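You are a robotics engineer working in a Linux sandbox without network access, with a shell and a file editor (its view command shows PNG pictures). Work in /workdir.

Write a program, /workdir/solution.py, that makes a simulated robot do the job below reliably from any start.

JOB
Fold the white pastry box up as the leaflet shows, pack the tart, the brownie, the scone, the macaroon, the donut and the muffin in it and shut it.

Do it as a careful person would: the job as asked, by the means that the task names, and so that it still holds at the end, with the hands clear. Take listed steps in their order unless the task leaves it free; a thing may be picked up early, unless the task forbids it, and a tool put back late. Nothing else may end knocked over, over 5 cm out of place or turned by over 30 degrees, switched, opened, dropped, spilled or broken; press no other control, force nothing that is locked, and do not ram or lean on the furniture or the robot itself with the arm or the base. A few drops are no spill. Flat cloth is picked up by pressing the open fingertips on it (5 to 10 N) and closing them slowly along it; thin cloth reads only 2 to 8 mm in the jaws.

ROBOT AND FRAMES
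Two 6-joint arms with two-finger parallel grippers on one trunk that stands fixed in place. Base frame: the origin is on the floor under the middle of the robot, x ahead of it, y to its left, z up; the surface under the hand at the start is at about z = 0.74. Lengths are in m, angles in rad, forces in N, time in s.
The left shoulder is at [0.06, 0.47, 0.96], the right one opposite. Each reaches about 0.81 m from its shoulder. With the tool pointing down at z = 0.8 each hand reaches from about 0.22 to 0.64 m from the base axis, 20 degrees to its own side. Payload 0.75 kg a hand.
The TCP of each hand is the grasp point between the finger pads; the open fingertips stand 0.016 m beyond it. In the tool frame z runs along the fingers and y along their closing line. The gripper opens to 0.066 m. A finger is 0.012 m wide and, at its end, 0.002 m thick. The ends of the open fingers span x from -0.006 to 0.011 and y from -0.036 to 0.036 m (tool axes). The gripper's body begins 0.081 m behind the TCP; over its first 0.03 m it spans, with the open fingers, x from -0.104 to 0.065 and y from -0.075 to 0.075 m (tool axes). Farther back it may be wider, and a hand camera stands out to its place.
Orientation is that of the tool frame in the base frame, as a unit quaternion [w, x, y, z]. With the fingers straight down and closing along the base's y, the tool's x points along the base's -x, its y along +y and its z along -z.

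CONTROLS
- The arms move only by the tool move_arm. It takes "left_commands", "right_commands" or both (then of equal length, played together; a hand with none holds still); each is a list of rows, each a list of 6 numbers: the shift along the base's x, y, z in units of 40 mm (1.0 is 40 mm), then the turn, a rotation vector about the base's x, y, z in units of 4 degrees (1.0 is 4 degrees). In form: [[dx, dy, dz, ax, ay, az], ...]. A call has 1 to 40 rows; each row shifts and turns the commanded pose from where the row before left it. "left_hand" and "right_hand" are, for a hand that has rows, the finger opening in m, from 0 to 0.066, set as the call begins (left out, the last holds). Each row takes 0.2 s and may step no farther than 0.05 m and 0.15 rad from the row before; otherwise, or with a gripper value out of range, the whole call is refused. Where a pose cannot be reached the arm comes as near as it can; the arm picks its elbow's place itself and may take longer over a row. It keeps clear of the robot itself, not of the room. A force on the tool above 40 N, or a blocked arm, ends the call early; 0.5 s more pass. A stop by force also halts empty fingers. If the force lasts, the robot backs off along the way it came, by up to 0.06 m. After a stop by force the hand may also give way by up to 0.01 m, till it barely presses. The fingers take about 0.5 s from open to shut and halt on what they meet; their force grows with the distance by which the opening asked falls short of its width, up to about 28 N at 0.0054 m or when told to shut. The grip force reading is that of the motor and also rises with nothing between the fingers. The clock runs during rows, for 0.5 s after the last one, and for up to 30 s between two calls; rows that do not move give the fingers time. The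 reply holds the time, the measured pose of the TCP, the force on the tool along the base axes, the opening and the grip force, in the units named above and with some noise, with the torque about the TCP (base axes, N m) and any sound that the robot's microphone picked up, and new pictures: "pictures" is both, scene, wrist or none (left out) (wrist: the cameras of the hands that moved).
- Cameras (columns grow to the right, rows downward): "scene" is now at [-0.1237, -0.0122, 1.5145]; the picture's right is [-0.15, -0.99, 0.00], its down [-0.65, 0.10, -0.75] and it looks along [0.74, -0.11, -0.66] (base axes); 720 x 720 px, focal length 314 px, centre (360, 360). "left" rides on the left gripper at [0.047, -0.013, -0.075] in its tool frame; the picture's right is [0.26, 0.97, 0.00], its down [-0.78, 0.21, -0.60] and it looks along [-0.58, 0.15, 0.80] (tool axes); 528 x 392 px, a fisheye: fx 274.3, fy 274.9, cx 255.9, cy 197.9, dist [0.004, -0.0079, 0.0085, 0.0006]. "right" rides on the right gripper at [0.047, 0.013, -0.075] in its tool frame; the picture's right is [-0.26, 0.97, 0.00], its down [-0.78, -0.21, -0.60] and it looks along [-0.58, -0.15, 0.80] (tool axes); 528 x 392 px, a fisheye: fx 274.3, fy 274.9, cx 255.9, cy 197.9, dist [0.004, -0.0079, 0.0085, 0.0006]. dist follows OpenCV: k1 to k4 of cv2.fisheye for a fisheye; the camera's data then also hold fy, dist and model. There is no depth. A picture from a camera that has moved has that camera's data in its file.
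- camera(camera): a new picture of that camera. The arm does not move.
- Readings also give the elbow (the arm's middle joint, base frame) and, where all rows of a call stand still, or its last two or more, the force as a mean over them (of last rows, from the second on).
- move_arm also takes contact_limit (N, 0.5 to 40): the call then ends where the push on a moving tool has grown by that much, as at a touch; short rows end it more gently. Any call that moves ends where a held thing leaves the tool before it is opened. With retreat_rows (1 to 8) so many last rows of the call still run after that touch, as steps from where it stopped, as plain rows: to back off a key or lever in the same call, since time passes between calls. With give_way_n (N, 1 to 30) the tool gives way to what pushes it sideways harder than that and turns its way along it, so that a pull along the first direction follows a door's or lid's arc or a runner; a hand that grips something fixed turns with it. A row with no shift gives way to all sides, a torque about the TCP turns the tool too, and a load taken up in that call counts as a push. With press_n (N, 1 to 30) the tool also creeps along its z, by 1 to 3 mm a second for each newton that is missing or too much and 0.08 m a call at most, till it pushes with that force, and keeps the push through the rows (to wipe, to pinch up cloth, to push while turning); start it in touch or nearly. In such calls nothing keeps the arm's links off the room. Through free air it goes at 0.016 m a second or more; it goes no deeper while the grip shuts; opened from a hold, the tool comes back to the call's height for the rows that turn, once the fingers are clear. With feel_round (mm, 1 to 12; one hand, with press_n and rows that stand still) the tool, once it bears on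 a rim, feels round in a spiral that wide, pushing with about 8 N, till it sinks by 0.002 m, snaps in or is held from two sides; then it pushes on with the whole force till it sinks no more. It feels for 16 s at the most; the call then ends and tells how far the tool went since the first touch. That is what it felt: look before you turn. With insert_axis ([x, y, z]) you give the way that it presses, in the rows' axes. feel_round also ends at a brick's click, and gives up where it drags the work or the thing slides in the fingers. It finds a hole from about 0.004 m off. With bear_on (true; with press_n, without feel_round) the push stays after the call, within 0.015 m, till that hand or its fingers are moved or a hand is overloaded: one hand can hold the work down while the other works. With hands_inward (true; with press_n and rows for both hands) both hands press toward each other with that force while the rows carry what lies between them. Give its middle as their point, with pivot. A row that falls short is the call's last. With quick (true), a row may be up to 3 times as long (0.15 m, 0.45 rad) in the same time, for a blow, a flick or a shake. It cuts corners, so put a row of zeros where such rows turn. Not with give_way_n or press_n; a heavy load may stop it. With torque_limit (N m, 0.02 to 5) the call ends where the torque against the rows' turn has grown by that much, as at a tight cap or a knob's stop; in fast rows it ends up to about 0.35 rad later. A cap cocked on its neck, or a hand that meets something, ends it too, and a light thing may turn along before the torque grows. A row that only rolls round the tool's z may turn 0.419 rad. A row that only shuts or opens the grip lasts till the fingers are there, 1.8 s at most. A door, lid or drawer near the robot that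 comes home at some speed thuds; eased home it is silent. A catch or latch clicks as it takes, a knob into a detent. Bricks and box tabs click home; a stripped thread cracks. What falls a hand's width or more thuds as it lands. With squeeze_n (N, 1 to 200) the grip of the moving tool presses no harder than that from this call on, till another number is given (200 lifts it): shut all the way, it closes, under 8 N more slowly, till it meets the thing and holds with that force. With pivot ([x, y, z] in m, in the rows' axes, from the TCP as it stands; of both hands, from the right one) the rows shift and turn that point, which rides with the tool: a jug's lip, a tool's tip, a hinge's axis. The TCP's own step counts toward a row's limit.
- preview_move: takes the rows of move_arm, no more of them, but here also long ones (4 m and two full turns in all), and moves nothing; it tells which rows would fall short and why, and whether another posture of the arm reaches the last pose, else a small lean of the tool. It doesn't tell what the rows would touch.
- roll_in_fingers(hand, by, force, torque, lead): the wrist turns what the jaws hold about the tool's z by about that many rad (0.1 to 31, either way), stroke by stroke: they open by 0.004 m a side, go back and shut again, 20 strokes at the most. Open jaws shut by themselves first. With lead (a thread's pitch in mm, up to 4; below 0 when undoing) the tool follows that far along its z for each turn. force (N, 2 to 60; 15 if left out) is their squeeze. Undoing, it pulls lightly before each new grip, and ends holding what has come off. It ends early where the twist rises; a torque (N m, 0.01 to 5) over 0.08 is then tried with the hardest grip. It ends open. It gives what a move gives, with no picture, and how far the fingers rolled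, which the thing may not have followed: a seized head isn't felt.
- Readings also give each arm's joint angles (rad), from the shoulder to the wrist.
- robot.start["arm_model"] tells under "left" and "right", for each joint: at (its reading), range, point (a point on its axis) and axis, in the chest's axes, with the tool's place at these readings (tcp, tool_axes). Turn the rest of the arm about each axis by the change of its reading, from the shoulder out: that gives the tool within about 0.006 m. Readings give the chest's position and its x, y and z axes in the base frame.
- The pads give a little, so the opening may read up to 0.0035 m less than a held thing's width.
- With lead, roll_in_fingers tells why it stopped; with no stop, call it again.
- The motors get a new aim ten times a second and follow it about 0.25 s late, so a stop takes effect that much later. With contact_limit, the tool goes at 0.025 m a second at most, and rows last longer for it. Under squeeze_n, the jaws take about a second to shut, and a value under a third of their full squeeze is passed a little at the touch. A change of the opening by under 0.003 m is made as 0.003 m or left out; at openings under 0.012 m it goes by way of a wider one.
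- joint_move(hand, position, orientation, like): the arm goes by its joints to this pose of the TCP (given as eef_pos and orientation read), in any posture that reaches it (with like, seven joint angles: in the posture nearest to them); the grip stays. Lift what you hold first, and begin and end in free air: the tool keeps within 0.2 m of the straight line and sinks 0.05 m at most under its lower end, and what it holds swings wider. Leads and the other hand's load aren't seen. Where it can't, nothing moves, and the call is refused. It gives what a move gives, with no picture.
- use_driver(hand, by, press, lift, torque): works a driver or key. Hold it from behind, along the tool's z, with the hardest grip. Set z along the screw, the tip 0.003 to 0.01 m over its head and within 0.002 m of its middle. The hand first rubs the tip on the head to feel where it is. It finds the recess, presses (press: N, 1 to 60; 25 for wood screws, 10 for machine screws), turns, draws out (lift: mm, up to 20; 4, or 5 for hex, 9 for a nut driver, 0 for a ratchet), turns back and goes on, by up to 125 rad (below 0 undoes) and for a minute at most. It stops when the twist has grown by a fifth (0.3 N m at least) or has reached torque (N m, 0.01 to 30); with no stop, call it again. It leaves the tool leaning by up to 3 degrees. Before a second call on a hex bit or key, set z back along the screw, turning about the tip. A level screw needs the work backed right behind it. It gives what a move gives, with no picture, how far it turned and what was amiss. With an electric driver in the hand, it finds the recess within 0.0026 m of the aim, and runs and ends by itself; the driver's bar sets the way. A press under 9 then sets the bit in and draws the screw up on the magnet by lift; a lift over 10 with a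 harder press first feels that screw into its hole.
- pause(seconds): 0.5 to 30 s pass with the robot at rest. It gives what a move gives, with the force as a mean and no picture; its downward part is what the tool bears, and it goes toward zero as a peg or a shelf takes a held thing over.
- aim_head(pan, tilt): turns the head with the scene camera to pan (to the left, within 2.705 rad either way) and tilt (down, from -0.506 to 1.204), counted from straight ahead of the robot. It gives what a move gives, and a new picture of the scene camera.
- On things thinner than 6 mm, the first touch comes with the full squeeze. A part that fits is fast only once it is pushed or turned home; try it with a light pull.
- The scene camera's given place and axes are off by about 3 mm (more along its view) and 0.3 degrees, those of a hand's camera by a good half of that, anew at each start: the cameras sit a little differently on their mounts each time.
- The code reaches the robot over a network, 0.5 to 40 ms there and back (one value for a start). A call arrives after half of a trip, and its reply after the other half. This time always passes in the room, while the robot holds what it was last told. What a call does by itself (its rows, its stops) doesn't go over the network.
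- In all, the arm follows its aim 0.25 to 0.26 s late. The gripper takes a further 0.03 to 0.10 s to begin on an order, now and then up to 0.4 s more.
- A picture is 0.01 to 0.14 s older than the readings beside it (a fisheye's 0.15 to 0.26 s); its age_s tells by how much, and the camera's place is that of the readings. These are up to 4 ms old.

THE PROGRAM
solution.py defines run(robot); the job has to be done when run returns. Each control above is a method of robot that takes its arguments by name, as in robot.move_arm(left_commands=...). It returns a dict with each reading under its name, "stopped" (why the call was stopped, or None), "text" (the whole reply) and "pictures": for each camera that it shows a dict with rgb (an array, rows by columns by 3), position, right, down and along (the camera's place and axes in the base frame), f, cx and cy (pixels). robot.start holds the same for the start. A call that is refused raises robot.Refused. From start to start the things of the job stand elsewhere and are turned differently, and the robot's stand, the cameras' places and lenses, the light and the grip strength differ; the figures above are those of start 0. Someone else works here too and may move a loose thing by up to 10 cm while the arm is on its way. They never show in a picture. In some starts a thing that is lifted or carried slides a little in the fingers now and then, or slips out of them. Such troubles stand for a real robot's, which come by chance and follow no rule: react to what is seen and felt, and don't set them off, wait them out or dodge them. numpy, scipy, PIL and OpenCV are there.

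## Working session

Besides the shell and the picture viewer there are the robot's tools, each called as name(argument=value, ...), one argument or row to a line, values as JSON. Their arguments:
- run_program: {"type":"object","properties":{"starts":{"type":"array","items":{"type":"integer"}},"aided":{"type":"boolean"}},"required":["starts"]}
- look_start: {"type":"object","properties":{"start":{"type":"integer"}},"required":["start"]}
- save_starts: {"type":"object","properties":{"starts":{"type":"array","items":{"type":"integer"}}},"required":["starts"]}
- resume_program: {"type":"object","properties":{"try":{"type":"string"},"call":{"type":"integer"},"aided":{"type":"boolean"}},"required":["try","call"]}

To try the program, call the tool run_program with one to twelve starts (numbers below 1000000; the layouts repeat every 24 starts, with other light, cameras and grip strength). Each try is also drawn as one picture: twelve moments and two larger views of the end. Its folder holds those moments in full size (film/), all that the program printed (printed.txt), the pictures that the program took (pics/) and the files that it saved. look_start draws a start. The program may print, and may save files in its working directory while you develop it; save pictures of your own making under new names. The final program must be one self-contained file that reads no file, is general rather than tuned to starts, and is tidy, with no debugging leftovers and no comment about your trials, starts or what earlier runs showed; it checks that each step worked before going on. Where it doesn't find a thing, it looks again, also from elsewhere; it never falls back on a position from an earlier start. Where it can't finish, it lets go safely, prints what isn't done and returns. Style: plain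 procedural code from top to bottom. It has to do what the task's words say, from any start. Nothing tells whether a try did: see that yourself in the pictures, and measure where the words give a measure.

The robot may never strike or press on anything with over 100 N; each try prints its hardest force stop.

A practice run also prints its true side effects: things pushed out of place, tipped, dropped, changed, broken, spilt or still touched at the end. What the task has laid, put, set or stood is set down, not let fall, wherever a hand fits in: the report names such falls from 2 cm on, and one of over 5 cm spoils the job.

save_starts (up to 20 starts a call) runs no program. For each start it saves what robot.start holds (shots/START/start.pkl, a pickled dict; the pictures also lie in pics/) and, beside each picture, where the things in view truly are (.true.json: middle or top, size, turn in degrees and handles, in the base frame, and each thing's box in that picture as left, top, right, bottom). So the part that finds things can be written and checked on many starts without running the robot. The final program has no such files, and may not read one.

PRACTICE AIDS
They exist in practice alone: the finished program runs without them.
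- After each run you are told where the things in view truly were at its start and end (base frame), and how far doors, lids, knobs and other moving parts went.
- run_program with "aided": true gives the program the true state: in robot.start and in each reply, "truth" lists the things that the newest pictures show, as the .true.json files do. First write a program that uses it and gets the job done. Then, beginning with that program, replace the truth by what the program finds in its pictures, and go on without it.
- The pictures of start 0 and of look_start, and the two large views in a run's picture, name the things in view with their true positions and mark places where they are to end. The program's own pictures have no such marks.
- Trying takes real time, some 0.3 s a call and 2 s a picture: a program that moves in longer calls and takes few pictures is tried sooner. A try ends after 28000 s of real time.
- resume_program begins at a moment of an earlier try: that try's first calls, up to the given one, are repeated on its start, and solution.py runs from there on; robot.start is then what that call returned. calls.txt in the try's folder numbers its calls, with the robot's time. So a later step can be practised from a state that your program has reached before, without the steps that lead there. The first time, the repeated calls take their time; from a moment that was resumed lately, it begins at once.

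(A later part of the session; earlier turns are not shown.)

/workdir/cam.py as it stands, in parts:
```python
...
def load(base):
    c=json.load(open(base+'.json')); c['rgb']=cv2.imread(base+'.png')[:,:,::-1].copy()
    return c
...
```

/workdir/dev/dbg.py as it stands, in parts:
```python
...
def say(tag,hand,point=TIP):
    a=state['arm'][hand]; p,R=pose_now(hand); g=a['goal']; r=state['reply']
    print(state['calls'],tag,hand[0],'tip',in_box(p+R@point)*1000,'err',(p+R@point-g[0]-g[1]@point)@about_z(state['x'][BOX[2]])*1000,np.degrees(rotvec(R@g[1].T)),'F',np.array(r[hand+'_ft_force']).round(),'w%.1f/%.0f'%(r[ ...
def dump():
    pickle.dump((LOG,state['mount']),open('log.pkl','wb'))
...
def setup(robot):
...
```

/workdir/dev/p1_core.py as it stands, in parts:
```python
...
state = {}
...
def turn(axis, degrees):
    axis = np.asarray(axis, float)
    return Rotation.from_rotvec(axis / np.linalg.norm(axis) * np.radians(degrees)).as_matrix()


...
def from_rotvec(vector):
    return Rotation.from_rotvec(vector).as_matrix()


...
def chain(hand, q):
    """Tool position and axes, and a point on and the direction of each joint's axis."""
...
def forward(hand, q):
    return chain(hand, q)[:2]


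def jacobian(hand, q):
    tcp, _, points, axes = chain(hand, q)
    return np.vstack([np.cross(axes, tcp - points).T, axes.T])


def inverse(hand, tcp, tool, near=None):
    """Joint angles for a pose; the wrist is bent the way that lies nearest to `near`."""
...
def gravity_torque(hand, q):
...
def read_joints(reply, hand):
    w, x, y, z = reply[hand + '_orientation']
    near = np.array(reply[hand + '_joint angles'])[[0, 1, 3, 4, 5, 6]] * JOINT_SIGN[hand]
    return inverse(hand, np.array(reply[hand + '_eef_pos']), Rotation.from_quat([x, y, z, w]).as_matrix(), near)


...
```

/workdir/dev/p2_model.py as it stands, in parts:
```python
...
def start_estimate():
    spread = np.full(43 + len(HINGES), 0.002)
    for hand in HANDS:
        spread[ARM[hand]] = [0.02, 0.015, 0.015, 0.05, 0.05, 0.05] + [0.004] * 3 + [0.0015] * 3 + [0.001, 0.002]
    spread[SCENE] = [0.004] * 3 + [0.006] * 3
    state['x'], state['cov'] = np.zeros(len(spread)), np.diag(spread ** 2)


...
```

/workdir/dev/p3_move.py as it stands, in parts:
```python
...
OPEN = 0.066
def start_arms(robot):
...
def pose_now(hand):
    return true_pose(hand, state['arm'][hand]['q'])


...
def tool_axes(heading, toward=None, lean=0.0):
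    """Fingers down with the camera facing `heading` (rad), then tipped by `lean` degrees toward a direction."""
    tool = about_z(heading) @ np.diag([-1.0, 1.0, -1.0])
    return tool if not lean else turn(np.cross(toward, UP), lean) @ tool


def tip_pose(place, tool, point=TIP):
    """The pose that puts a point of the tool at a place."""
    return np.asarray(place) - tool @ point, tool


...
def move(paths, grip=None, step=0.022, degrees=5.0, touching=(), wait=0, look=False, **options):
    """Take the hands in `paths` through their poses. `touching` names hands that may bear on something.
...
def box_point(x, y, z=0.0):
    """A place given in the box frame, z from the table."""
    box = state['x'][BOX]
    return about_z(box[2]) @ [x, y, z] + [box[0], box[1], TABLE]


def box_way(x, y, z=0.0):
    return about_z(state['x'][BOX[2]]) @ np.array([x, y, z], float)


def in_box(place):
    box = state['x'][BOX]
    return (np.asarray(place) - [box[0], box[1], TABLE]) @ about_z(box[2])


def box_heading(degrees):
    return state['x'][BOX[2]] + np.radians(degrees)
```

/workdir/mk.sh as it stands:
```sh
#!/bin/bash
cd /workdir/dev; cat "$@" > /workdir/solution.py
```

```bash
cd /workdir && cat >> dev/dbg.py <<'EOF'
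CALLS=[]
class Spy:
    def __init__(s,robot): s.r=robot; s.start=robot.start
    def __getattr__(s,name):
        f=getattr(s.r,name)
        def g(**k):
            r=f(**k); CALLS.append((name,k,{a:b for a,b in r.items() if a!='pictures'})); return r
        return g
def dump_calls():
    pickle.dump(CALLS,open('calls.pkl','wb'))
def heights(h):
    p,R=pose_now(h); w=state['reply'][h+'_grip_width']
    return np.array([in_box(p+R@[x,s*w/2,0.016])[2] for s in (1,-1) for x in (-0.001,0.009)])*1000
EOF
cat > dev/e5.py <<'EOF'
def run(robot):
    robot=Spy(robot)
    setup(robot)
    move({'right':[(np.array([0.3,-0.2,0.95]),tool_axes(0.5))]})
    h='left'
    for s,y,sq in ((1,0.05,7),(-1,0.05,10)):
        tool=tool_axes(box_heading(-90))
        inner=lambda w: np.array([0.004,-s*w/2,0.016])
        outer=lambda w: np.array([0.004,s*w/2,0.016])
        T=lambda a: turn(box_way(0,-s),a)@tool
        O=np.array([s*0.157,y,0])
        move({h:[tip_pose(box_point(*(O+[0,0,0.07])),T(-3),outer(OPEN))]},grip={h:OPEN},squeeze_n=200); say('above',h,outer(OPEN))
        for z in (0.015,0.004,-0.003):
            move({h:[tip_pose(box_point(*(O+[0,0,z])),T(-3),outer(OPEN))]},step=0.008,touching=[h] if z<0.003 else [],look=z<0); say('down',h,outer(OPEN)); print(heights(h))
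        w=0.062
        move({h:[tip_pose(box_point(s*0.151,y,-0.003),T(-3),outer(w))]},grip={h:w},step=0.002,touching=[h],look=True,wait=2); say('close',h,outer(w)); print(heights(h))
        I=np.array([s*(0.151-w),y,-0.004])
        for a in (-1.5,-0.7):
            move({h:[tip_pose(box_point(*I),T(a),inner(w))]},degrees=1,touching=[h],wait=1); say('level',h,inner(w)); print(heights(h))
        move({h:[tip_pose(box_point(*I),T(a),inner(w))]},grip={h:0.05},squeeze_n=sq,touching=[h],wait=5,look=True); say('squeeze',h,inner(w)); print(heights(h))
        for a in (2,5,10,20,30):
            move({h:[tip_pose(box_point(*I),T(a),inner(w))]},degrees=1.5,touching=[h],look=True); say('tilt %d'%a,h,inner(w)); print(heights(h))
        move({h:[tip_pose(box_point(*(I+[0,0,0.002])),T(a),inner(OPEN))]},grip={h:OPEN},touching=[h],wait=2,look=True); say('open',h,inner(OPEN))
        move({h:[tip_pose(box_point(*(I+[s*0.0,0,0.08])),T(a),inner(OPEN))]},look=True); say('up',h,inner(OPEN))
    dump(); dump_calls()
EOF
./mk.sh p1_core.py p2_model.py p3_move.py dbg.py e5.py
```

```text
(no output)
```

run_program(
  starts=[5],
  aided=true,
)

```text
start 5: the program ran to its end; ended at 79 s after 38 calls; force stops 2, the hardest at 40 N; side effects: none; picture: runs/011_start5/film.png
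truly, at the start (base frame, m): white pastry box middle [0.415, 0.226, 0.741], turned -4.0 degrees; tart middle [0.314, -0.241, 0.751], turned -155.0 degrees; white pastry box inside top [0.415, 0.227, 0.742], turned -4.0 degrees; brownie middle [0.333, -0.323, 0.751], turned -35.0 degrees; scone middle [0.337, -0.135, 0.753], turned -80.0 degrees; macaroon middle [0.547, -0.065, 0.754], turned -7.0 degrees; donut middle [0.428, -0.306, 0.75], turned 150.0 degrees; muffin middle [0.493, -0.182, 0.755], turned 65.0 degrees; white pastry box left front ear middle [0.28, 0.103, 0.741], turned to -0.0 degrees (shut 90.0, open 0.0); white pastry box front wall middle [0.406, 0.095, 0.741], turned to -0.0 degrees (shut 90.0, open 0.0); white pastry box wall top middle [0.405, 0.067, 0.741], turned to -0.0 degrees (shut 90.0, open 0.0); white pastry box inner wall middle [0.403, 0.039, 0.741], turned to -0.0 degrees (shut 90.0, open 0.0); white pastry box left side middle [0.288, 0.234, 0.741], turned to 0.0 degrees (shut 90.0, open 0.0); white pastry box right front ear middle [0.533, 0.086, 0.741], turned to -0.0 degrees (shut 90.0, open 0.0); white pastry box right side middle [0.542, 0.217, 0.741], turned to 0.0 degrees (shut 90.0, open 0.0); white pastry box left back ear middle [0.298, 0.364, 0.741], turned to 0.0 degrees (shut 90.0, open 0.0)
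truly, at the end (base frame, m): white pastry box middle [0.416, 0.224, 0.741], turned -4.0 degrees; tart middle [0.314, -0.241, 0.751], turned -155.0 degrees; white pastry box inside top [0.416, 0.225, 0.742], turned -4.0 degrees; brownie middle [0.333, -0.323, 0.751], turned -35.0 degrees; scone middle [0.337, -0.135, 0.753], turned -80.0 degrees; macaroon middle [0.547, -0.065, 0.754], turned -7.0 degrees; donut middle [0.428, -0.306, 0.75], turned 150.0 degrees; muffin middle [0.493, -0.182, 0.755], turned 65.0 degrees; white pastry box left side middle [0.29, 0.233, 0.744], turned to 6.9 degrees (shut 90.0, open 0.0); white pastry box left back ear middle [0.299, 0.363, 0.744], turned to 0.2 degrees (shut 90.0, open 0.0); white pastry box back wall middle [0.426, 0.354, 0.741], turned to -0.0 degrees (shut 90.0, open 0.0); white pastry box left front ear middle [0.28, 0.102, 0.744], turned to 0.0 degrees (shut 90.0, open 0.0); white pastry box front wall middle [0.407, 0.094, 0.741], turned to 0.1 degrees (shut 90.0, open 0.0); white pastry box left lid wing middle [0.317, 0.493, 0.741], turned to 0.0 degrees (shut 90.0, open 0.0); white pastry box wall top middle [0.405, 0.065, 0.741], turned to 0.0 degrees (shut 90.0, open 0.0); white pastry box lid middle [0.435, 0.481, 0.741], turned to 0.0 degrees (shut 90.0, open 0.0)
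truly, parts that move: white pastry box left front ear turns from 90 (shut) to 0 (open) degrees: -0 at the start, -0 to -0 on the way, 0 at the end; white pastry box front wall turns from 90 (shut) to 0 (open) degrees: -0 at the start, -0 to 0.1 on the way, 0.1 at the end; white pastry box wall top turns from 90 (shut) to 0 (open) degrees: -0 at the start, -0 to -0 on the way, 0 at the end; white pastry box inner wall turns from 90 (shut) to 0 (open) degrees: -0 at the start, -0 to -0 on the way, -0 at the end; white pastry box left side turns from 90 (shut) to 0 (open) degrees: 0 at the start, 0 to 23.6 on the way, 6.9 at the end; white pastry box right front ear turns from 90 (shut) to 0 (open) degrees: -0 at the start, -0 to -0 on the way, 0 at the end; white pastry box right side turns from 90 (shut) to 0 (open) degrees: 0 at the start, 0 to 0 on the way, 0 at the end; white pastry box left back ear turns from 90 (shut) to 0 (open) degrees: 0 at the start, 0 to 0.2 on the way, 0.2 at the end
p); the commanded pose is now the measured one ['stops so far: 1, the hardest at 40 N', 'stopped in row 3 (left hand): the force on the tool passed its limit at 40 N (the readings are from after the stop); the commanded pose is now the measured one']
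29 level l tip [-95.   50.    3.4] err [-0.  0. -0.] [0. 0. 0.] F [-1.  0. 10.] w62.9/3 
[3.3 3.4 1.8 1.8]
  !! 30 stopped in row 3 (left hand): the force on the tool passed its limit at 40 N (the readings are from after the stop); the commanded pose is now the measured one ['stops so far: 2, the hardest at 40 N', 'stopped in row 3 (left hand): the force on the tool passed its limit at 40 N (the readings are from after the stop); the commanded pose is now the measured one']
30 level l tip [-93.2  49.9   3.1] err [-0.  0. -0.] [0. 0. 0.] F [-3.  3.  6.] w61.6/0 
[3.1 3.1 1.8 1.8]
  !! 31 None ['stops so far: 2, the hardest at 40 N']
31 squeeze l tip [-87.5  47.7   3. ] err [ 1.5 -2.3  7. ] [-0.8 -0.6  0.1] F [-14.   7.  32.] w58.3/9 BOX[0.417, 0.222, 0.741] -4 t0
[3.  2.9 1.6 1.5]
  !! 32 None ['stops so far: 2, the hardest at 40 N']
32 tilt 2 l tip [-87.1  47.5   3.1] err [ 1.9 -2.5  7.1] [-0.5 -0.7  0.1] F [-13.   7.  26.] w58.3/8 BOX[0.418, 0.222, 0.741] -4 t0 | -side=3
[3.1 3.1 4.4 4.3]
  !! 33 None ['stops so far: 2, the hardest at 40 N']
33 tilt 5 l tip [-87.1  47.4   3. ] err [ 1.9 -2.6  7. ] [-0.6 -0.8  0.1] F [-11.   6.  25.] w58.3/9 BOX[0.418, 0.222, 0.741] -4 t0 | -side=6
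[3.2 3.1 7.5 7.4]
  !! 34 None ['stops so far: 2, the hardest at 40 N']
34 tilt 10 l tip [-86.8  47.5   2.8] err [ 2.2 -2.5  6.8] [-0.3 -0.8  0. ] F [-10.   3.  22.] w58.1/8 BOX[0.418, 0.222, 0.741] -4 t0 | -side=12
[ 3.1  3.1 12.4 12.4]
  !! 35 None ['stops so far: 2, the hardest at 40 N']
35 tilt 20 l tip [-86.7  47.3   2.7] err [ 2.3 -2.7  6.7] [-0.  -0.8 -0.1] F [-7.  0. 19.] w57.5/8 BOX[0.418, 0.222, 0.741] -4 t0 | -side=24
[ 3.5  3.5 22.4 22.4]
  !! 36 None ['stops so far: 2, the hardest at 40 N']
36 tilt 30 l tip [-84.7  47.5   0.9] err [ 4.3 -2.5  4.9] [-0.4 -1.  -0. ] F [-2. -0. 14.] w50.2/0 BOX[0.417, 0.222, 0.741] -4 t0 | -side=7
[ 3.8  3.7 28.1 28. ]
  !! 37 None ['stops so far: 2, the hardest at 40 N']
37 open l tip [-89.   47.8   3.3] err [-0.  -2.2  5.3] [-0.1  0.1  0. ] F [ 7. -6. 22.] w64.3/0 BOX[0.417, 0.222, 0.741] -4 t0 | -side=7
  !! 38 None ['stops so far: 2, the hardest at 40 N']
38 up l tip [-89.   54.3  73.3] err [ 0.   4.3 -2.7] [1.5 0.2 0.3] F [-2.  1. -6.] w65.9/0 BOX[0.416, 0.224, 0.741] -4 t0 | -side=7
```

```bash
cd /workdir; cut -c1-200 runs/011_start5/printed.txt | sed -n 9,70p
```

```text
right [ -7.6  -2.8  -1.6  62.2 -28.6  32.4  -0.2  -1.3  -0.1  -0.2  -0.    0.5   0.1   0.3] [413.  232.2 -55.9] [ 2.9  9.9  2.9 -7.6 -1.5  5.2  0.5  0.4  1.1  2.9 -4.1  5.6]
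9 above l tip [157.1  52.9  69. ] err [ 0.1  2.9 -1. ] [0.3 0.7 0.4] F [-13.   4.   0.] w65.9/0 
10 down l tip [157.   48.5  16.3] err [-0.  -1.5  1.3] [ 0.1  0.3 -0.5] F [ 3. -0.  4.] w65.9/0 
[16.3 16.3 20.2 20.2]
11 down l tip [157.   50.7   4.9] err [-0.   0.7  0.9] [-0.1  0.2  0. ] F [ 3. -1.  3.] w65.9/0 
[4.9 4.9 8.6 8.6]
12 down l tip [157.5  50.4  -1.2] err [0.5 0.4 1.8] [ 0.1 -0.3  0.2] F [ 2. -0.  8.] w65.6/0 BOX[0.415, 0.226, 0.741] -4 t0
[-1.2 -1.2  1.8  1.9]
13 close l tip [151.3  50.   -1.2] err [0.3 0.  1.8] [-0.3 -0.3  0.3] F [12. -5. -3.] w61.8/0 BOX[0.412, 0.226, 0.741] -4 t0
[-1.2 -1.2  1.7  1.6]
14 level l tip [89.5 49.6  1.3] err [ 0.5 -0.4  5.3] [-0.3 -0.3  0.2] F [12. -4.  1.] w61.8/0 
[0.1 0.  1.3 1.3]
15 level l tip [89.8 49.6  1. ] err [ 0.8 -0.4  5. ] [-0.3 -0.2  0. ] F [ 7. -1. 14.] w62.1/2 
[0.5 0.4 1.1 1. ]
16 squeeze l tip [89.5 48.6  1.1] err [ 0.5 -1.4  5.1] [-0.1 -0.3 -0.2] F [-14.   6.  10.] w51.3/1 BOX[0.416, 0.225, 0.741] -4 t0
[0.7 0.7 1.1 1. ]
17 tilt 2 l tip [90.4 48.6  1. ] err [ 1.4 -1.4  5. ] [-0.1 -0.3 -0.2] F [10. -3.  0.] w51.0/1 BOX[0.417, 0.225, 0.741] -4 t0
[3.4 3.3 1.3 1.3]
18 tilt 5 l tip [90.6 48.4  1. ] err [ 1.6 -1.6  5. ] [-0.1 -0.3 -0.1] F [10. -4. -0.] w51.0/0 BOX[0.417, 0.225, 0.741] -4 t0
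[6.3 6.2 1.5 1.5]
19 tilt 10 l tip [90.4 48.6  0.6] err [ 1.4 -1.4  4.6] [-0.2 -0.5 -0.4] F [10. -3. -0.] w50.8/0 BOX[0.417, 0.225, 0.741] -4 t0
[11.  10.9  1.7  1.6]
20 tilt 20 l tip [90.6 48.4  0.1] err [ 1.6 -1.6  4.1] [-0.5 -0.6 -0.6] F [10. -4. -2.] w50.5/0 BOX[0.417, 0.225, 0.741] -4 t0
[19.9 19.8  2.1  2. ]
21 tilt 30 l tip [88.2 46.2 -0.4] err [-0.8 -3.8  3.6] [-0.9  0.4 -1. ] F [ 8. -2. -3.] w50.5/0 BOX[0.415, 0.223, 0.741] -4 t0
[27.6 27.4  2.6  2.4]
22 open l tip [87.7 45.   2. ] err [-1.3 -5.   4. ] [-1.1  0.1 -1.1] F [-5.  4.  7.] w65.1/0 BOX[0.411, 0.223, 0.741] -5 t0
23 up l tip [86.2 47.2 74.5] err [-2.8 -2.8 -1.5] [-0.7  0.3 -0.8] F [-0.  0. -6.] w65.6/0 BOX[0.409, 0.224, 0.741] -5 t0
24 above l tip [-156.1   53.6   69.7] err [ 0.9  3.6 -0.3] [ 0.9 -0.3  0.2] F [ 6. -5. -5.] w65.6/0 
25 down l tip [-157.1   49.7   17. ] err [-0.1 -0.3  2. ] [-0.2  0.  -0.3] F [ 2. -1.  4.] w65.6/0 
[20.4 20.4 17.  17. ]
26 down l tip [-157.7   51.     5.7] err [-0.7  1.   1.7] [ 0.1 -0.3  0.3] F [ 3. -0.  4.] w65.6/0 
[9.5 9.5 5.7 5.7]
27 down l tip [-157.5   50.7    1.7] err [-0.5  0.7  4.7] [ 0.1 -0.  -0.3] F [-12.  12.  27.] w65.9/1 BOX[0.409, 0.224, 0.741] -5 t0
[5.2 5.2 1.7 1.7]
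28 close l tip [-156.6   50.9    1.6] err [-5.6  0.9  4.6] [ 0.2  0.9 -0.6] F [-19.   8.  26.] w64.0/6 BOX[0.409, 0.224, 0.741] -5 t0
[3.9 3.9 1.5 1.6]
  !! 29 stopped in row 3 (left hand): the force on the tool passed its limit at 40 N (the readings are from after the stop); the commanded pose is now the measured one ['stops so far: 1, the hardest a
29 level l tip [-95.   50.    3.4] err [-0.  0. -0.] [0. 0. 0.] F [-1.  0. 10.] w62.9/3 
[3.3 3.4 1.8 1.8]
  !! 30 stopped in row 3 (left hand): the force on the tool passed its limit at 40 N (the readings are from after the stop); the commanded pose is now the measured one ['stops so far: 2, the hardest a
30 level l tip [-93.2  49.9   3.1] err [-0.  0. -0.] [0. 0. 0.] F [-3.  3.  6.] w61.6/0 
[3.1 3.1 1.8 1.8]
  !! 31 None ['stops so far: 2, the hardest at 40 N']
31 squeeze l tip [-87.5  47.7   3. ] err [ 1.5 -2.3  7. ] [-0.8 -0.6  0.1] F [-14.   7.  32.] w58.3/9 BOX[0.417, 0.222, 0.741] -4 t0
[3.  2.9 1.6 1.5]
  !! 32 None ['stops so far: 2, the hardest at 40 N']
32 tilt 2 l tip [-87.1  47.5   3.1] err [ 1.9 -2.5  7.1] [-0.5 -0.7  0.1] F [-13.   7.  26.] w58.3/8 BOX[0.418, 0.222, 0.741] -4 t0 | -side=3
[3.1 3.1 4.4 4.3]
  !! 33 None ['stops so far: 2, the hardest at 40 N']
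33 tilt 5 l tip [-87.1  47.4   3. ] err [ 1.9 -2.6  7. ] [-0.6 -0.8  0.1] F [-11.   6.  25.] w58.3/9 BOX[0.418, 0.222, 0.741] -4 t0 | -side=6
[3.2 3.1 7.5 7.4]
  !! 34 None ['stops so far: 2, the hardest at 40 N']
34 tilt 10 l tip [-86.8  47.5   2.8] err [ 2.2 -2.5  6.8] [-0.3 -0.8  0. ] F [-10.   3.  22.] w58.1/8 BOX[0.418, 0.222, 0.741] -4 t0 | -side=12
[ 3.1  3.1 12.4 12.4]
  !! 35 None ['stops so far: 2, the hardest at 40 N']
35 tilt 20 l tip [-86.7  47.3   2.7] err [ 2.3 -2.7  6.7] [-0.  -0.8 -0.1] F [-7.  0. 19.] w57.5/8 BOX[0.418, 0.222, 0.741] -4 t0 | -side=24
[ 3.5  3.5 22.4 22.4]
  !! 36 None ['stops so far: 2, the hardest at 40 N']
36 tilt 30 l tip [-84.7  47.5   0.9] err [ 4.3 -2.5  4.9] [-0.4 -1.  -0. ] F [-2. -0. 14.] w50.2/0 BOX[0.417, 0.222, 0.741] -4 t0 | -side=7
[ 3.8  3.7 28.1 28. ]
  !! 37 None ['stops so far: 2, the hardest at 40 N']
```

```bash
cd /workdir && cat > an_k.py <<'EOF'
import pickle,sys,numpy as np
exec(open('dev/p1_core.py').read())
np.set_printoptions(linewidth=220,precision=2,suppress=True)
C=pickle.load(open(sys.argv[1],'rb'))
h='left'
aim=None;rows=[]
for name,k,r in C:
    if h+'_commands' not in k: continue
    q=read_joints(r,h)
    tau=-jacobian(h,q).T@np.r_[r[h+'_ft_force'],r[h+'_torque']]
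    if aim is None: aim=forward(h,q); prev=None
    else:
        for row in k[h+'_commands']:
            aim=(aim[0]+np.array(row[:3])*0.04,from_rotvec(np.radians(np.array(row[3:])*4))@aim[1])
    if r['stopped']: aim=forward(h,q); prev=None
    qc=inverse(h,*aim,q)
    g=gravity_torque(h,q)
    print('q',q,'e',(qc-q)*1000,'tau',tau,'g',g[1:5])
    if prev is not None and np.abs(q-prev[0]).max()<0.2: rows.append(((qc-q)-prev[1],tau-prev[2],g-prev[3]))
    prev=(q,qc-q,tau,g)
E,T,G=[np.array(a) for a in zip(*rows)]
for j in range(6):
    A=np.c_[T[:,j],G[:,j]] if j in(1,2,4) else T[:,j:j+1]
    c,*_=np.linalg.lstsq(A,E[:,j],rcond=None)
    print(j,1/c[0],c[1:]*1000,'res mrad',np.std(E[:,j]-A@c)*1000,'of',np.std(E[:,j])*1000)
print(C[12][2]['text'])
EOF
python an_k.py runs/011_start5/calls.pkl
```

```text
q [-0.31  0.18  1.82  0.    1.28  0.69] e [0. 0. 0. 0. 0. 0.] tau [ 0.2   0.85  0.88  0.19 -0.07  0.02] g [ 5.76  3.48 -0.   -0.11]
q [-0.3   0.32  1.79 -0.41  1.02  1.6 ] e [ -5.19  -0.32 -14.28   3.62  -0.66 -12.55] tau [ 1.07 -0.15 -2.75 -0.1  -1.99 -0.  ] g [ 6.49  3.44  0.23 -0.01]
q [-0.37  0.5   1.6  -0.25  1.36 -0.32] e [  2.05  -3.27  -8.06 -10.98   3.7   -8.35] tau [ 0.54 -0.69 -3.27 -0.3  -1.8  -0.03] g [ 7.16  3.17  0.16 -0.25]
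q [-0.11  0.08  2.17 -0.11  0.88 -0.46] e [  2.29 -30.38   5.58  -4.36  -2.28  -2.98] tau [-0.09 -0.03  2.65  0.08  1.48 -0.02] g [4.77 3.08 0.05 0.01]
q [-0.35  0.76  1.17 -0.13  1.27  1.28] e [-11.33  -7.68  -8.55   4.8    2.07  -5.39] tau [ 0.63 -1.48 -3.93  0.06 -2.52  0.04] g [ 8.73  3.64  0.09 -0.05]
q [-0.36  0.85  1.2  -0.13  1.15  1.29] e [ -7.91  -8.94  10.37   2.78 -10.67 -11.17] tau [-0.58  2.17  1.67 -0.01  0.31  0.01] g [ 8.83  3.47  0.08 -0.04]
q [-0.35  0.86  1.21 -0.14  1.12  1.28] e [ -5.29  -7.13   8.55   5.66 -10.71 -17.62] tau [-0.14  1.89  1.67  0.    0.42 -0.04] g [ 8.84  3.42  0.08 -0.04]
q [-0.36  0.87  1.21 -0.13  1.1   1.28] e [-8.22 -2.53  3.74  0.39 -4.97 -8.84] tau [-0.28  4.29  2.56  0.07  0.26 -0.01] g [ 8.84  3.4   0.08 -0.04]
q [-0.36  0.86  1.24 -0.14  1.08  1.28] e [-10.21 -39.43  -1.43   1.67   1.18  -9.42] tau [-0.19  0.77  3.68  0.06  2.56 -0.02] g [ 8.77  3.37  0.08 -0.03]
q [-0.36  0.84  1.28 -0.13  1.04  1.27] e [ -9.63 -33.15   1.38   7.38  -8.74 -12.23] tau [-0.58  2.49  4.34  0.1   2.19  0.03] g [ 8.7   3.36  0.07 -0.01]
q [-0.36  0.83  1.29 -0.12  1.02  1.27] e [-10.3    2.72   7.31   9.11 -13.7  -17.69] tau [-0.77  7.72  5.09  0.22  0.46  0.03] g [ 8.68  3.35  0.07 -0.01]
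q [-0.37  0.83  1.29 -0.12  1.02  1.27] e [ -6.19   2.89   1.99   3.8  -13.65 -15.04] tau [ 0.2   2.24 -2.81  0.05 -3.07 -0.01] g [ 8.68  3.35  0.07 -0.01]
q [-0.37  0.8   1.34 -0.1   0.95  1.25] e [ -6.71 -37.41  10.53   3.68 -14.38 -14.41] tau [-0.38  1.66  3.35  0.1   1.67  0.01] g [8.56 3.33 0.05 0.03]
q [-0.38  0.77  1.41 -0.07  0.87  1.22] e [ -6.62 -37.64  11.92   2.86 -15.28 -11.68] tau [-0.12  1.47  3.47  0.06  1.73 -0.03] g [8.42 3.3  0.04 0.07]
q [-0.39  0.72  1.51 -0.02  0.73  1.18] e [ -7.1  -34.62   6.29   2.56  -8.59 -15.57] tau [-0.57  1.5   3.5  -0.09  1.65  0.01] g [8.17 3.24 0.01 0.13]
q [-0.42  0.65  1.69  0.16  0.48  0.99] e [ -9.87 -34.03   4.92   3.56  -2.11 -18.52] tau [-0.33  0.68  3.37 -0.17  1.58 -0.02] g [ 7.71  3.08 -0.04  0.24]
q [-0.45  0.6   1.84  0.63  0.28  0.51] e [-11.62 -33.61  10.76  34.3   -4.08 -50.31] tau [-0.7   0.05  2.39 -0.2   0.65  0.02] g [ 7.32  2.88 -0.08  0.22]
q [-0.45  0.59  1.84  0.63  0.28  0.51] e [ -8.54   2.67  -8.31  12.86   9.52 -27.15] tau [-0.95  2.15 -0.71 -0.12 -0.68 -0.09] g [ 7.31  2.91 -0.08  0.23]
q [-0.45  0.42  1.83  0.35  0.45  0.81] e [ -7.15 -38.15 -14.3    7.28   7.94 -17.82] tau [ 0.1  -3.03 -2.03  0.13 -0.33 -0.04] g [ 7.02  3.41 -0.09  0.3 ]
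q [-0.66  0.1   2.32 -0.04  0.69  0.9 ] e [ -9.91 -23.24   1.26  -5.11   5.79  -8.43] tau [ 0.08 -0.34  2.26 -0.02  1.62 -0.05] g [4.44 2.63 0.01 0.03]
q [-0.66  0.26  2.35 -0.05  0.49  0.91] e [-10.32   3.65   4.18  12.6   -5.77 -28.42] tau [-0.13  1.26  1.28 -0.03  0.2   0.  ] g [4.78 2.02 0.01 0.03]
q [-0.67  0.3   2.36 -0.03  0.44  0.88] e [-7.96 10.32 -1.41 -3.21 -5.5  -5.69] tau [-0.54  1.39  1.5  -0.05  0.29  0.07] g [4.83 1.87 0.   0.03]
q [-0.67  0.32  2.35 -0.03  0.43  0.9 ] e [ -1.91  23.81 -14.24  -7.09 -20.77  -9.29] tau [-0.23  3.98 -4.6  -0.1  -3.76 -0.15] g [4.87 1.82 0.   0.03]
q [-0.66  0.32  2.35 -0.06  0.45  0.93] e [  2.32  24.5  -19.64  16.59 -18.39 -32.8 ] tau [ 1.93  3.22 -5.94  0.49 -4.39 -0.2 ] g [4.9  1.82 0.01 0.02]
q [-0.66  0.33  2.34 -0.07  0.47  0.94] e [0. 0. 0. 0. 0. 0.] tau [ 0.12  2.45  0.73  0.23 -0.46  0.03] g [4.93 1.83 0.01 0.01]
q [-0.65  0.33  2.33 -0.09  0.47  0.96] e [ 0.  0.  0.  0. -0.  0.] tau [-0.03  1.51 -0.65 -0.12 -0.37 -0.01] g [4.95 1.84 0.01 0.01]
q [-0.64  0.34  2.32 -0.11  0.46  0.98] e [  4.09  38.62 -11.8    7.18  -6.87  -2.83] tau [ 0.9   6.53 -2.43  0.12 -2.96  0.08] g [5.03 1.87 0.02 0.02]
q [-0.62  0.35  2.28 -0.15  0.53  1.03] e [ 7.81 37.23 -8.37 -1.35 -0.62  8.13] tau [ 0.77  5.62 -2.27 -0.04 -2.29 -0.  ] g [ 5.14  1.92  0.03 -0.02]
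q [-0.6   0.36  2.25 -0.2   0.59  1.1 ] e [  6.46  38.23 -10.57   6.76   4.18  -0.28] tau [ 0.6   5.67 -1.65  0.08 -2.13  0.07] g [ 5.25  1.97  0.04 -0.05]
q [-0.57  0.39  2.18 -0.25  0.71  1.16] e [ 8.03 36.03 -7.34  3.63  1.77  2.33] tau [ 1.38  5.44 -0.81  0.31 -1.96 -0.08] g [ 5.48  2.03  0.07 -0.12]
q [-0.52  0.47  2.04 -0.31  0.94  1.25] e [10.27 34.7  -4.54  3.9   1.09  4.37] tau [ 1.5   5.38  0.19  0.44 -1.81 -0.23] g [ 5.94  2.1   0.11 -0.25]
q [-0.47  0.57  1.9  -0.35  1.14  1.31] e [ 4.3  29.93 -2.52 10.67 10.89 -5.89] tau [ 0.69  4.75  1.33  0.39 -1.12 -0.18] g [ 6.42  2.13  0.15 -0.37]
q [-0.48  0.56  1.91 -0.36  1.16  1.3 ] e [ 5.23 26.96 11.57 15.1  -7.07 -4.31] tau [ 0.38  8.54  5.86  1.2  -0.49 -0.17] g [ 6.38  2.12  0.16 -0.38]
q [-0.47  0.39  1.89 -0.32  1.35  1.24] e [  1.28 -28.01  -1.83   1.02   4.02   3.3 ] tau [ 0.2  -1.66 -1.34 -0.28  0.41 -0.04] g [ 6.08  2.63  0.18 -0.38]
0 621.3291163238348 [] res mrad 2.4391879708338315 of 2.637560617978531
1 225.4080362932668 [29.69] res mrad 14.644333615648772 of 22.822328555532398
2 490.24809694983657 [1.49] res mrad 5.664290427657286 of 9.116479210327087
3 82.3597929744023 [] res mrad 7.943055767709968 of 9.42477449298041
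4 1651.7469210256024 [8.3] res mrad 8.204881663940787 of 8.29476167711795
5 -798.4947219902566 [] res mrad 10.21126648078779 of 10.210190518755441
time_s: 41.0
left_eef_pos: [0.5371, 0.2669, 0.7606]
left_orientation: [0.009, 0.704, 0.707, -0.062]
left_ft_force: [12.4, -4.8, -3.4]
left_mean force: [13.97, -4.15, -2.75]
left_torque: [0.09, 0.09, -0.04]
left_grip_width: 0.0618
left_finger_force: 0.1
left_joint angles: [0.356, 0.859, 0.0, 1.243, 0.136, 1.079, -1.278]
left_elbow: [0.309, 0.377, 1.111]
right_eef_pos: [0.3026, -0.2123, 0.9471]
right_orientation: [0.003, -0.276, 0.96, -0.038]
right_ft_force: [3.1, 3.2, -2.4]
right_mean force: [3.78, 3.85, -1.58]
right_torque: [0.07, -0.11, 0.03]
right_grip_width: 0.0659
right_finger_force: 0.0
right_joint angles: [0.853, 0.073, 0.0, 1.868, -0.07, 1.239, 0.318]
right_elbow: [0.113, -0.4091, 1.2551]
left joints allow a turn about the tool's z of: [1.745, -4.189]
chest position: [0.0, 0.0, 0.9601]
chest axes: [[1.0, 0.0, 0.0], [0.0, 1.0, 0.0], [0.0, 0.0, 1.0]]
head pan, tilt: [0.082, 1.096]
```

```bash
cd /workdir && cat > an_k2.py <<'EOF'
import pickle,sys,numpy as np
exec(open('dev/p1_core.py').read())
np.set_printoptions(linewidth=220,precision=2,suppress=True)
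C=pickle.load(open(sys.argv[1],'rb'))
h='left'
aim=None;D=[];seg=0
for name,k,r in C:
    if h+'_commands' not in k: continue
    q=read_joints(r,h)
    if aim is None: aim=forward(h,q)
    else:
        for row in k[h+'_commands']:
            aim=(aim[0]+np.array(row[:3])*0.04,from_rotvec(np.radians(np.array(row[3:])*4))@aim[1])
    if r['stopped']: aim=forward(h,q); seg+=1
    qc=inverse(h,*aim,q)
    D.append((q,qc-q,gravity_torque(h,q),np.array(r[h+'_ft_force']),np.array(r[h+'_torque']),seg))
for mode in ('pinv','first3','w'):
  for lam in ((0,) if mode!='w' else (0.02,0.05,0.1,0.2,0.3,0.5,1)):
    A=[];b=[];prev=None
    for q,e,g,F,T,seg in D:
        J=jacobian(h,q)
        if mode=='pinv': P=np.linalg.pinv(J[:3].T)
        elif mode=='first3': P=np.c_[np.linalg.inv(J[:3,:3].T),np.zeros((3,3))]
        else:
            P=np.linalg.solve(J@J.T+np.diag([0,0,0,1,1,1])*lam**-2*0.01,J)[:3]
        row=np.c_[-P*e,P[:,1:3]*g[1:3]]
        if prev is not None and prev[3]==seg and np.abs(prev[2]-q).max()<0.25:
            A.append(row-prev[0]); b.append(F-prev[1])
        prev=(row,F,q,seg)
    A=np.vstack(A);b=np.concatenate(b)
    c,*_=np.linalg.lstsq(A,b,rcond=None)
    print(mode,lam,c,'res',np.std(b-A@c),'of',np.std(b))
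EOF
python an_k2.py runs/011_start5/calls.pkl
```

```text
pinv 0 [122.96 118.04 405.71 165.39 289.22   0.     3.09   6.48] res 3.950689119183265 of 8.811859263747916
first3 0 [104.76 130.42 171.87  -0.     0.     0.    -0.     3.28] res 4.4789103205856815 of 8.811859263747916
w 0.02 [124.92 118.02 402.72 160.15 295.11  41.81   3.17   6.46] res 3.919393168836695 of 8.811859263747916
w 0.05 [131.68 119.27 383.5  174.65 317.97 148.15   3.59   6.44] res 3.790412445026076 of 8.811859263747916
w 0.1 [152.86 127.18 311.13 158.   330.92  91.18   4.82   6.97] res 3.6487335742081553 of 8.811859263747916
w 0.2 [165.69 145.39 185.25  47.19 203.9  -35.6    6.13   8.93] res 3.9256386317057794 of 8.811859263747916
w 0.3 [159.02 145.48 148.58 -20.33 137.7  -55.32   5.51   8.59] res 4.118663968662102 of 8.811859263747916
w 0.5 [150.27 140.66 130.03 -37.1  101.77 -34.59   4.52   7.54] res 4.280139200911376 of 8.811859263747916
w 1 [145.22 137.05 121.03 -24.5   87.54 -19.92   4.02   6.94] res 4.385168148998041 of 8.811859263747916
```

```bash
cd /workdir && cat >> an_k2.py <<'EOF'
print()
A=[];b=[];prev=None;bt=[];At=[]
for q,e,g,F,T,seg in D:
    J=jacobian(h,q)
    Pf=np.linalg.inv(J.T); P=Pf[:3]
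    row=np.c_[-P*e,P[:,[1,2,4]]*g[[1,2,4]]]
    if prev is not None and prev[3]==seg and np.abs(prev[2]-q).max()<0.25:
        A.append(row-prev[0]); b.append(F-prev[1])
    prev=(row,F,q,seg)
A=np.vstack(A);b=np.concatenate(b)
c,*_=np.linalg.lstsq(A,b,rcond=None)
print(c,'res',np.std(b-A@c),'of',np.std(b))
print(np.c_[b.reshape(-1,3),(b-A@c).reshape(-1,3)])
for q,e,g,F,T,seg in D:
    tcp,tool,pts,ax=chain(h,q)
    tw=-(np.cross(pts[3]-pts[:3],F)*ax[:3]).sum(1)
    print('e',e*1000,'wristF tau',tw,'T',ax[3:]@T,'g',g[1:3])
EOF
python an_k2.py runs/011_start5/calls.pkl | tail -68
```

```text
pinv 0 [122.96 118.04 405.71 165.39 289.22   0.     3.09   6.48] res 3.950689119183265 of 8.811859263747916
first3 0 [104.76 130.42 171.87  -0.     0.     0.    -0.     3.28] res 4.4789103205856815 of 8.811859263747916
w 0.02 [124.92 118.02 402.72 160.15 295.11  41.81   3.17   6.46] res 3.919393168836695 of 8.811859263747916
w 0.05 [131.68 119.27 383.5  174.65 317.97 148.15   3.59   6.44] res 3.790412445026076 of 8.811859263747916
w 0.1 [152.86 127.18 311.13 158.   330.92  91.18   4.82   6.97] res 3.6487335742081553 of 8.811859263747916
w 0.2 [165.69 145.39 185.25  47.19 203.9  -35.6    6.13   8.93] res 3.9256386317057794 of 8.811859263747916
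w 0.3 [159.02 145.48 148.58 -20.33 137.7  -55.32   5.51   8.59] res 4.118663968662102 of 8.811859263747916
w 0.5 [150.27 140.66 130.03 -37.1  101.77 -34.59   4.52   7.54] res 4.280139200911376 of 8.811859263747916
w 1 [145.22 137.05 121.03 -24.5   87.54 -19.92   4.02   6.94] res 4.385168148998041 of 8.811859263747916

[142.38 135.4  117.63 -17.09  82.7  -15.81   3.66   6.51  -0.95] res 4.428092049412596 of 8.811859263747916
[[ 16.3   -4.2    3.5   -5.89   4.59  -3.33]
 [  0.3   -0.9   -0.8    1.76  -0.36  -1.71]
 [ -1.2    0.7    4.8    5.13  -2.73   4.34]
 [ 10.2   -4.5  -11.    -1.02  -0.81  -0.49]
 [ -0.1    0.8    4.    -2.5    1.66   1.06]
 [ -5.6    2.9   13.4    3.07  -0.52   3.3 ]
 [-20.7    6.7   -3.8  -16.53   6.1   -3.81]
 [ 23.7   -8.9  -10.2    1.49  -0.61   0.71]
 [  0.4   -0.6   -0.5   -0.9   -0.21  -0.05]
 [ -0.1    0.9    0.2    5.43  -1.4    1.49]
 [-13.4    6.6    9.2    2.84  -4.19  -4.74]
 [ -3.8    3.8    8.9   -3.89   5.11  -5.5 ]
 [  1.2    0.6    0.1    3.06  -1.23  -2.28]
 [-15.4   12.    23.1   -8.83  10.85  12.44]
 [ -6.4   -4.    -0.9   -2.14  -2.76  -0.94]
 [-10.4    4.    25.5    2.04  -2.53   5.88]
 [  0.9    0.1   -6.2    1.57   1.56  -3.53]
 [  1.5   -0.8   -1.2    3.43  -1.73  -0.63]
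 [  1.1   -3.5   -2.9   -0.07  -1.34  -2.54]
 [  2.9   -2.1   -2.7    2.1    0.37  -2.5 ]
 [  5.2   -0.9   -4.7    3.46  -0.89  -1.65]
 [  8.8   -5.3    7.5   -1.76  -0.61   5.2 ]
 [ -8.9    6.5  -27.3  -10.13   6.28  -7.01]]
e [0. 0. 0. 0. 0. 0.] wristF tau [0.25 0.92 0.95] T [-0.06  0.23 -0.02] g [5.76 3.48]
e [ -5.19  -0.32 -14.28   3.62  -0.66 -12.55] wristF tau [ 0.38  1.7  -0.9 ] T [0.04 0.23 0.  ] g [6.49 3.44]
e [  2.05  -3.27  -8.06 -10.98   3.7   -8.35] wristF tau [ 0.03  1.07 -1.51] T [ 0.07 -0.25  0.03] g [7.16 3.17]
e [  2.29 -30.38   5.58  -4.36  -2.28  -2.98] wristF tau [ 0.02 -1.51  1.17] T [-0.    0.22  0.02] g [4.77 3.08]
e [-11.33  -7.68  -8.55   4.8    2.07  -5.39] wristF tau [ 0.36  1.02 -1.43] T [-0.05 -0.24 -0.04] g [8.73 3.64]
e [ -7.91  -8.94  10.37   2.78 -10.67 -11.17] wristF tau [-0.53  1.86  1.36] T [-0.06  0.24 -0.01] g [8.83 3.47]
e [ -5.29  -7.13   8.55   5.66 -10.71 -17.62] wristF tau [-0.12  1.47  1.25] T [0.05 0.26 0.04] g [8.84 3.42]
e [-8.22 -2.53  3.74  0.39 -4.97 -8.84] wristF tau [-0.26  4.03  2.3 ] T [0.02 0.11 0.01] g [8.84 3.4 ]
e [-10.21 -39.43  -1.43   1.67   1.18  -9.42] wristF tau [ 0.09 -1.77  1.14] T [0.07 0.12 0.02] g [8.77 3.37]
e [ -9.63 -33.15   1.38   7.38  -8.74 -12.23] wristF tau [-0.31  0.32  2.17] T [-0.05  0.4  -0.03] g [8.7  3.36]
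e [-10.3    2.72   7.31   9.11 -13.7  -17.69] wristF tau [-0.69  7.25  4.62] T [-0.12  0.86 -0.03] g [8.68 3.35]
e [ -6.19   2.89   1.99   3.8  -13.65 -15.04] wristF tau [-0.12  5.28  0.23] T [-0.07  0.05  0.01] g [8.68 3.35]
e [ -6.71 -37.41  10.53   3.68 -14.38 -14.41] wristF tau [-0.23 -0.01  1.68] T [-0.08  0.37 -0.01] g [8.56 3.33]
e [ -6.62 -37.64  11.92   2.86 -15.28 -11.68] wristF tau [-0.06 -0.26  1.73] T [-0.01  0.41  0.03] g [8.42 3.3 ]
e [ -7.1  -34.62   6.29   2.56  -8.59 -15.57] wristF tau [-0.51 -0.15  1.85] T [-0.03  0.38 -0.01] g [8.17 3.24]
e [ -9.87 -34.03   4.92   3.56  -2.11 -18.52] wristF tau [-0.43 -0.92  1.76] T [-0.    0.27  0.02] g [7.71 3.08]
e [-11.62 -33.61  10.76  34.3   -4.08 -50.31] wristF tau [-0.7  -0.94  1.4 ] T [-0.02  0.29 -0.02] g [7.32 2.88]
e [ -8.54   2.67  -8.31  12.86   9.52 -27.15] wristF tau [-0.73  2.63 -0.23] T [ 0.07 -0.16  0.09] g [7.31 2.91]
e [ -7.15 -38.15 -14.3    7.28   7.94 -17.82] wristF tau [ 0.02 -2.6  -1.59] T [ 0.03 -0.25  0.04] g [7.02 3.41]
e [ -9.91 -23.24   1.26  -5.11   5.79  -8.43] wristF tau [ 0.07 -1.96  0.63] T [ 0.07 -0.2   0.05] g [4.44 2.63]
e [-10.32   3.65   4.18  12.6   -5.77 -28.42] wristF tau [-0.12  1.06  1.09] T [ 0.01  0.23 -0.  ] g [4.78 2.02]
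e [-7.96 10.32 -1.41 -3.21 -5.5  -5.69] wristF tau [-0.46  1.11  1.22] T [-0.08  0.26 -0.07] g [4.83 1.87]
e [ -1.91  23.81 -14.24  -7.09 -20.77  -9.29] wristF tau [-0.44  7.74 -0.84] T [-0.04  0.59  0.15] g [4.87 1.82]
e [  2.32  24.5  -19.64  16.59 -18.39 -32.8 ] wristF tau [ 1.58  7.51 -1.64] T [-0.05  0.57  0.2 ] g [4.9  1.82]
e [0. 0. 0. 0. 0. 0.] wristF tau [0.14 2.88 1.16] T [-0.16  0.33 -0.03] g [4.93 1.83]
e [ 0.  0.  0.  0. -0.  0.] wristF tau [-0.05  1.9  -0.27] T [ 0.09 -0.49  0.01] g [4.95 1.84]
e [  4.09  38.62 -11.8    7.18  -6.87  -2.83] wristF tau [0.83 9.47 0.5 ] T [ 0.14  0.05 -0.08] g [5.03 1.87]
e [ 7.81 37.23 -8.37 -1.35 -0.62  8.13] wristF tau [0.59 7.89 0.01] T [ 0.23 -0.73  0.  ] g [5.14 1.92]
e [  6.46  38.23 -10.57   6.76   4.18  -0.28] wristF tau [0.45 7.76 0.44] T [ 0.11 -0.77 -0.07] g [5.25 1.97]
e [ 8.03 36.03 -7.34  3.63  1.77  2.33] wristF tau [1.13 7.22 0.97] T [ 0.22 -0.78  0.08] g [5.48 2.03]
e [10.27 34.7  -4.54  3.9   1.09  4.37] wristF tau [1.19 6.93 1.73] T [ 0.34 -0.75  0.23] g [5.94 2.1 ]
e [ 4.3  29.93 -2.52 10.67 10.89 -5.89] wristF tau [0.54 5.67 2.25] T [ 0.31 -0.57  0.18] g [6.42 2.13]
e [ 5.23 26.96 11.57 15.1  -7.07 -4.31] wristF tau [0.81 8.75 6.06] T [ 0.44 -0.23  0.17] g [6.38 2.12]
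e [  1.28 -28.01  -1.83   1.02   4.02   3.3 ] wristF tau [ 0.13 -2.04 -1.72] T [-0.01 -0.3   0.04] g [6.08 2.63]
```

```bash
cd /workdir && ls runs; for f in dev/e1.py dev/e2.py; do echo "== $f"; cat $f; done; ls an_*.py dev
```

```text
003_start1
004_start23
005_start19
006_start5
007_start18
007_start5
008_start5
009_start5
010_start5
011_start5
== dev/e1.py
def run(robot):
    init(robot)
    go('right',[0.3,-0.35,1.0],DOWN)
    for y in (0.45,0.3,0.15,0.0):
        for x,z,t in ((0.30,1.0,25),(0.36,0.88,25),(0.27,0.9,0)):
            go('left',[x,y,z],Ry(t)*DOWN,pictures='wrist',hold=3)
    for yaw in (-30,-60,-90,-120):
        go('left',[0.38,0.15,0.92],Rz(yaw)*Ry(10)*DOWN,pictures='wrist',hold=3)
        go('left',[0.38,0.1,0.82],Rz(yaw)*Ry(-10)*DOWN,pictures='wrist',hold=3)
    go('left',[0.35,0.2,0.95],Rz(-90)*Ry(-20)*DOWN,pictures='wrist',hold=3)
    for yaw in (30,60,90):
        go('right',[0.35,-0.05,0.92],Rz(yaw)*Ry(-10)*DOWN,pictures='wrist',hold=3)
        go('right',[0.35,-0.02,0.83],Rz(yaw)*Ry(-25)*DOWN,pictures='wrist',hold=3)
    snap('scene')
    done()
== dev/e2.py
def run(robot):
    init(robot)
    go('left',[0.41,0.2,0.80],DOWN,grip=0.0)
    for z in (0.775,0.765,0.76,0.755,0.75,0.745,0.74):
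        go('left',[0.41,0.2,z],DOWN,step=0.005,tag='press')
    R=Rx(30)*DOWN
    tip=lambda p: np.array(p)-R.apply([0,-0.034,0.016])
    go('right',tip([0.40,-0.015,0.79]),R)
    for z in (0.76,0.75,0.745,0.74,0.735,0.73):
        go('right',tip([0.40,-0.015,z]),R,step=0.005,tag='press')
    snap('right')
    for y in (0.0,0.01,0.02,0.03):
        go('right',tip([0.40,y,0.733]),R,step=0.003,tag='slide',pictures='wrist')
    for z in (0.74,0.75,0.76,0.77):
        go('right',tip([0.40,0.033,z]),R,step=0.003,tag='lift',pictures='wrist')
    done()
an_cal.py
an_id.py
an_k.py
an_k2.py

dev:
base.py
dbg.py
e1.py
e2.py
e3.py
e4.py
e5.py
kin.py
p1_core.py
p2_model.py
p3_move.py
```

```bash
cd /workdir && cat > dev/e6.py <<'EOF'
def run(robot):
    robot=Spy(robot)
    start_estimate(); start_arms(robot); state['calls']=0
    np.set_printoptions(precision=2)
    h='left'
    move({h:[(np.array([0.45,0.25,0.85]),tool_axes(-0.5))]})
    q0=state['arm'][h]['q']
    def go(tag,rows,**k):
        r=robot.move_arm(left_commands=rows,**k)
        print(tag,(read_joints(r,h)-q0)*1000,np.array(r.get('left_mean force',r['left_ft_force'])),np.array(r['left_torque']))
    Z=[0]*6
    for i in range(8): go('zero',[Z]*3)
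    for a in (0,2,1):
        for s in (1,-1):
            for i in range(5):
                row=list(Z); row[a]=s*0.025; go('a%d %d'%(a,s),[row,Z,Z])
    for i in range(8): go('loop',[[0.5,0,0.5,0,0,0]]*2+[[-0.5,0,-0.5,0,0,0]]*2+[Z]*2)
    for i in range(6): go('rloop',[[0,0,0,1,1,1]]*2+[[0,0,0,-1,-1,-1]]*2+[Z]*2)
    print(robot.preview_move(left_commands=[Z])['text'])
    print(robot.preview_move(left_commands=[[20,0,0,0,0,0]])['text'])
    dump_calls()
EOF
./mk.sh p1_core.py p2_model.py p3_move.py dbg.py e6.py
```

```text
(no output)
```

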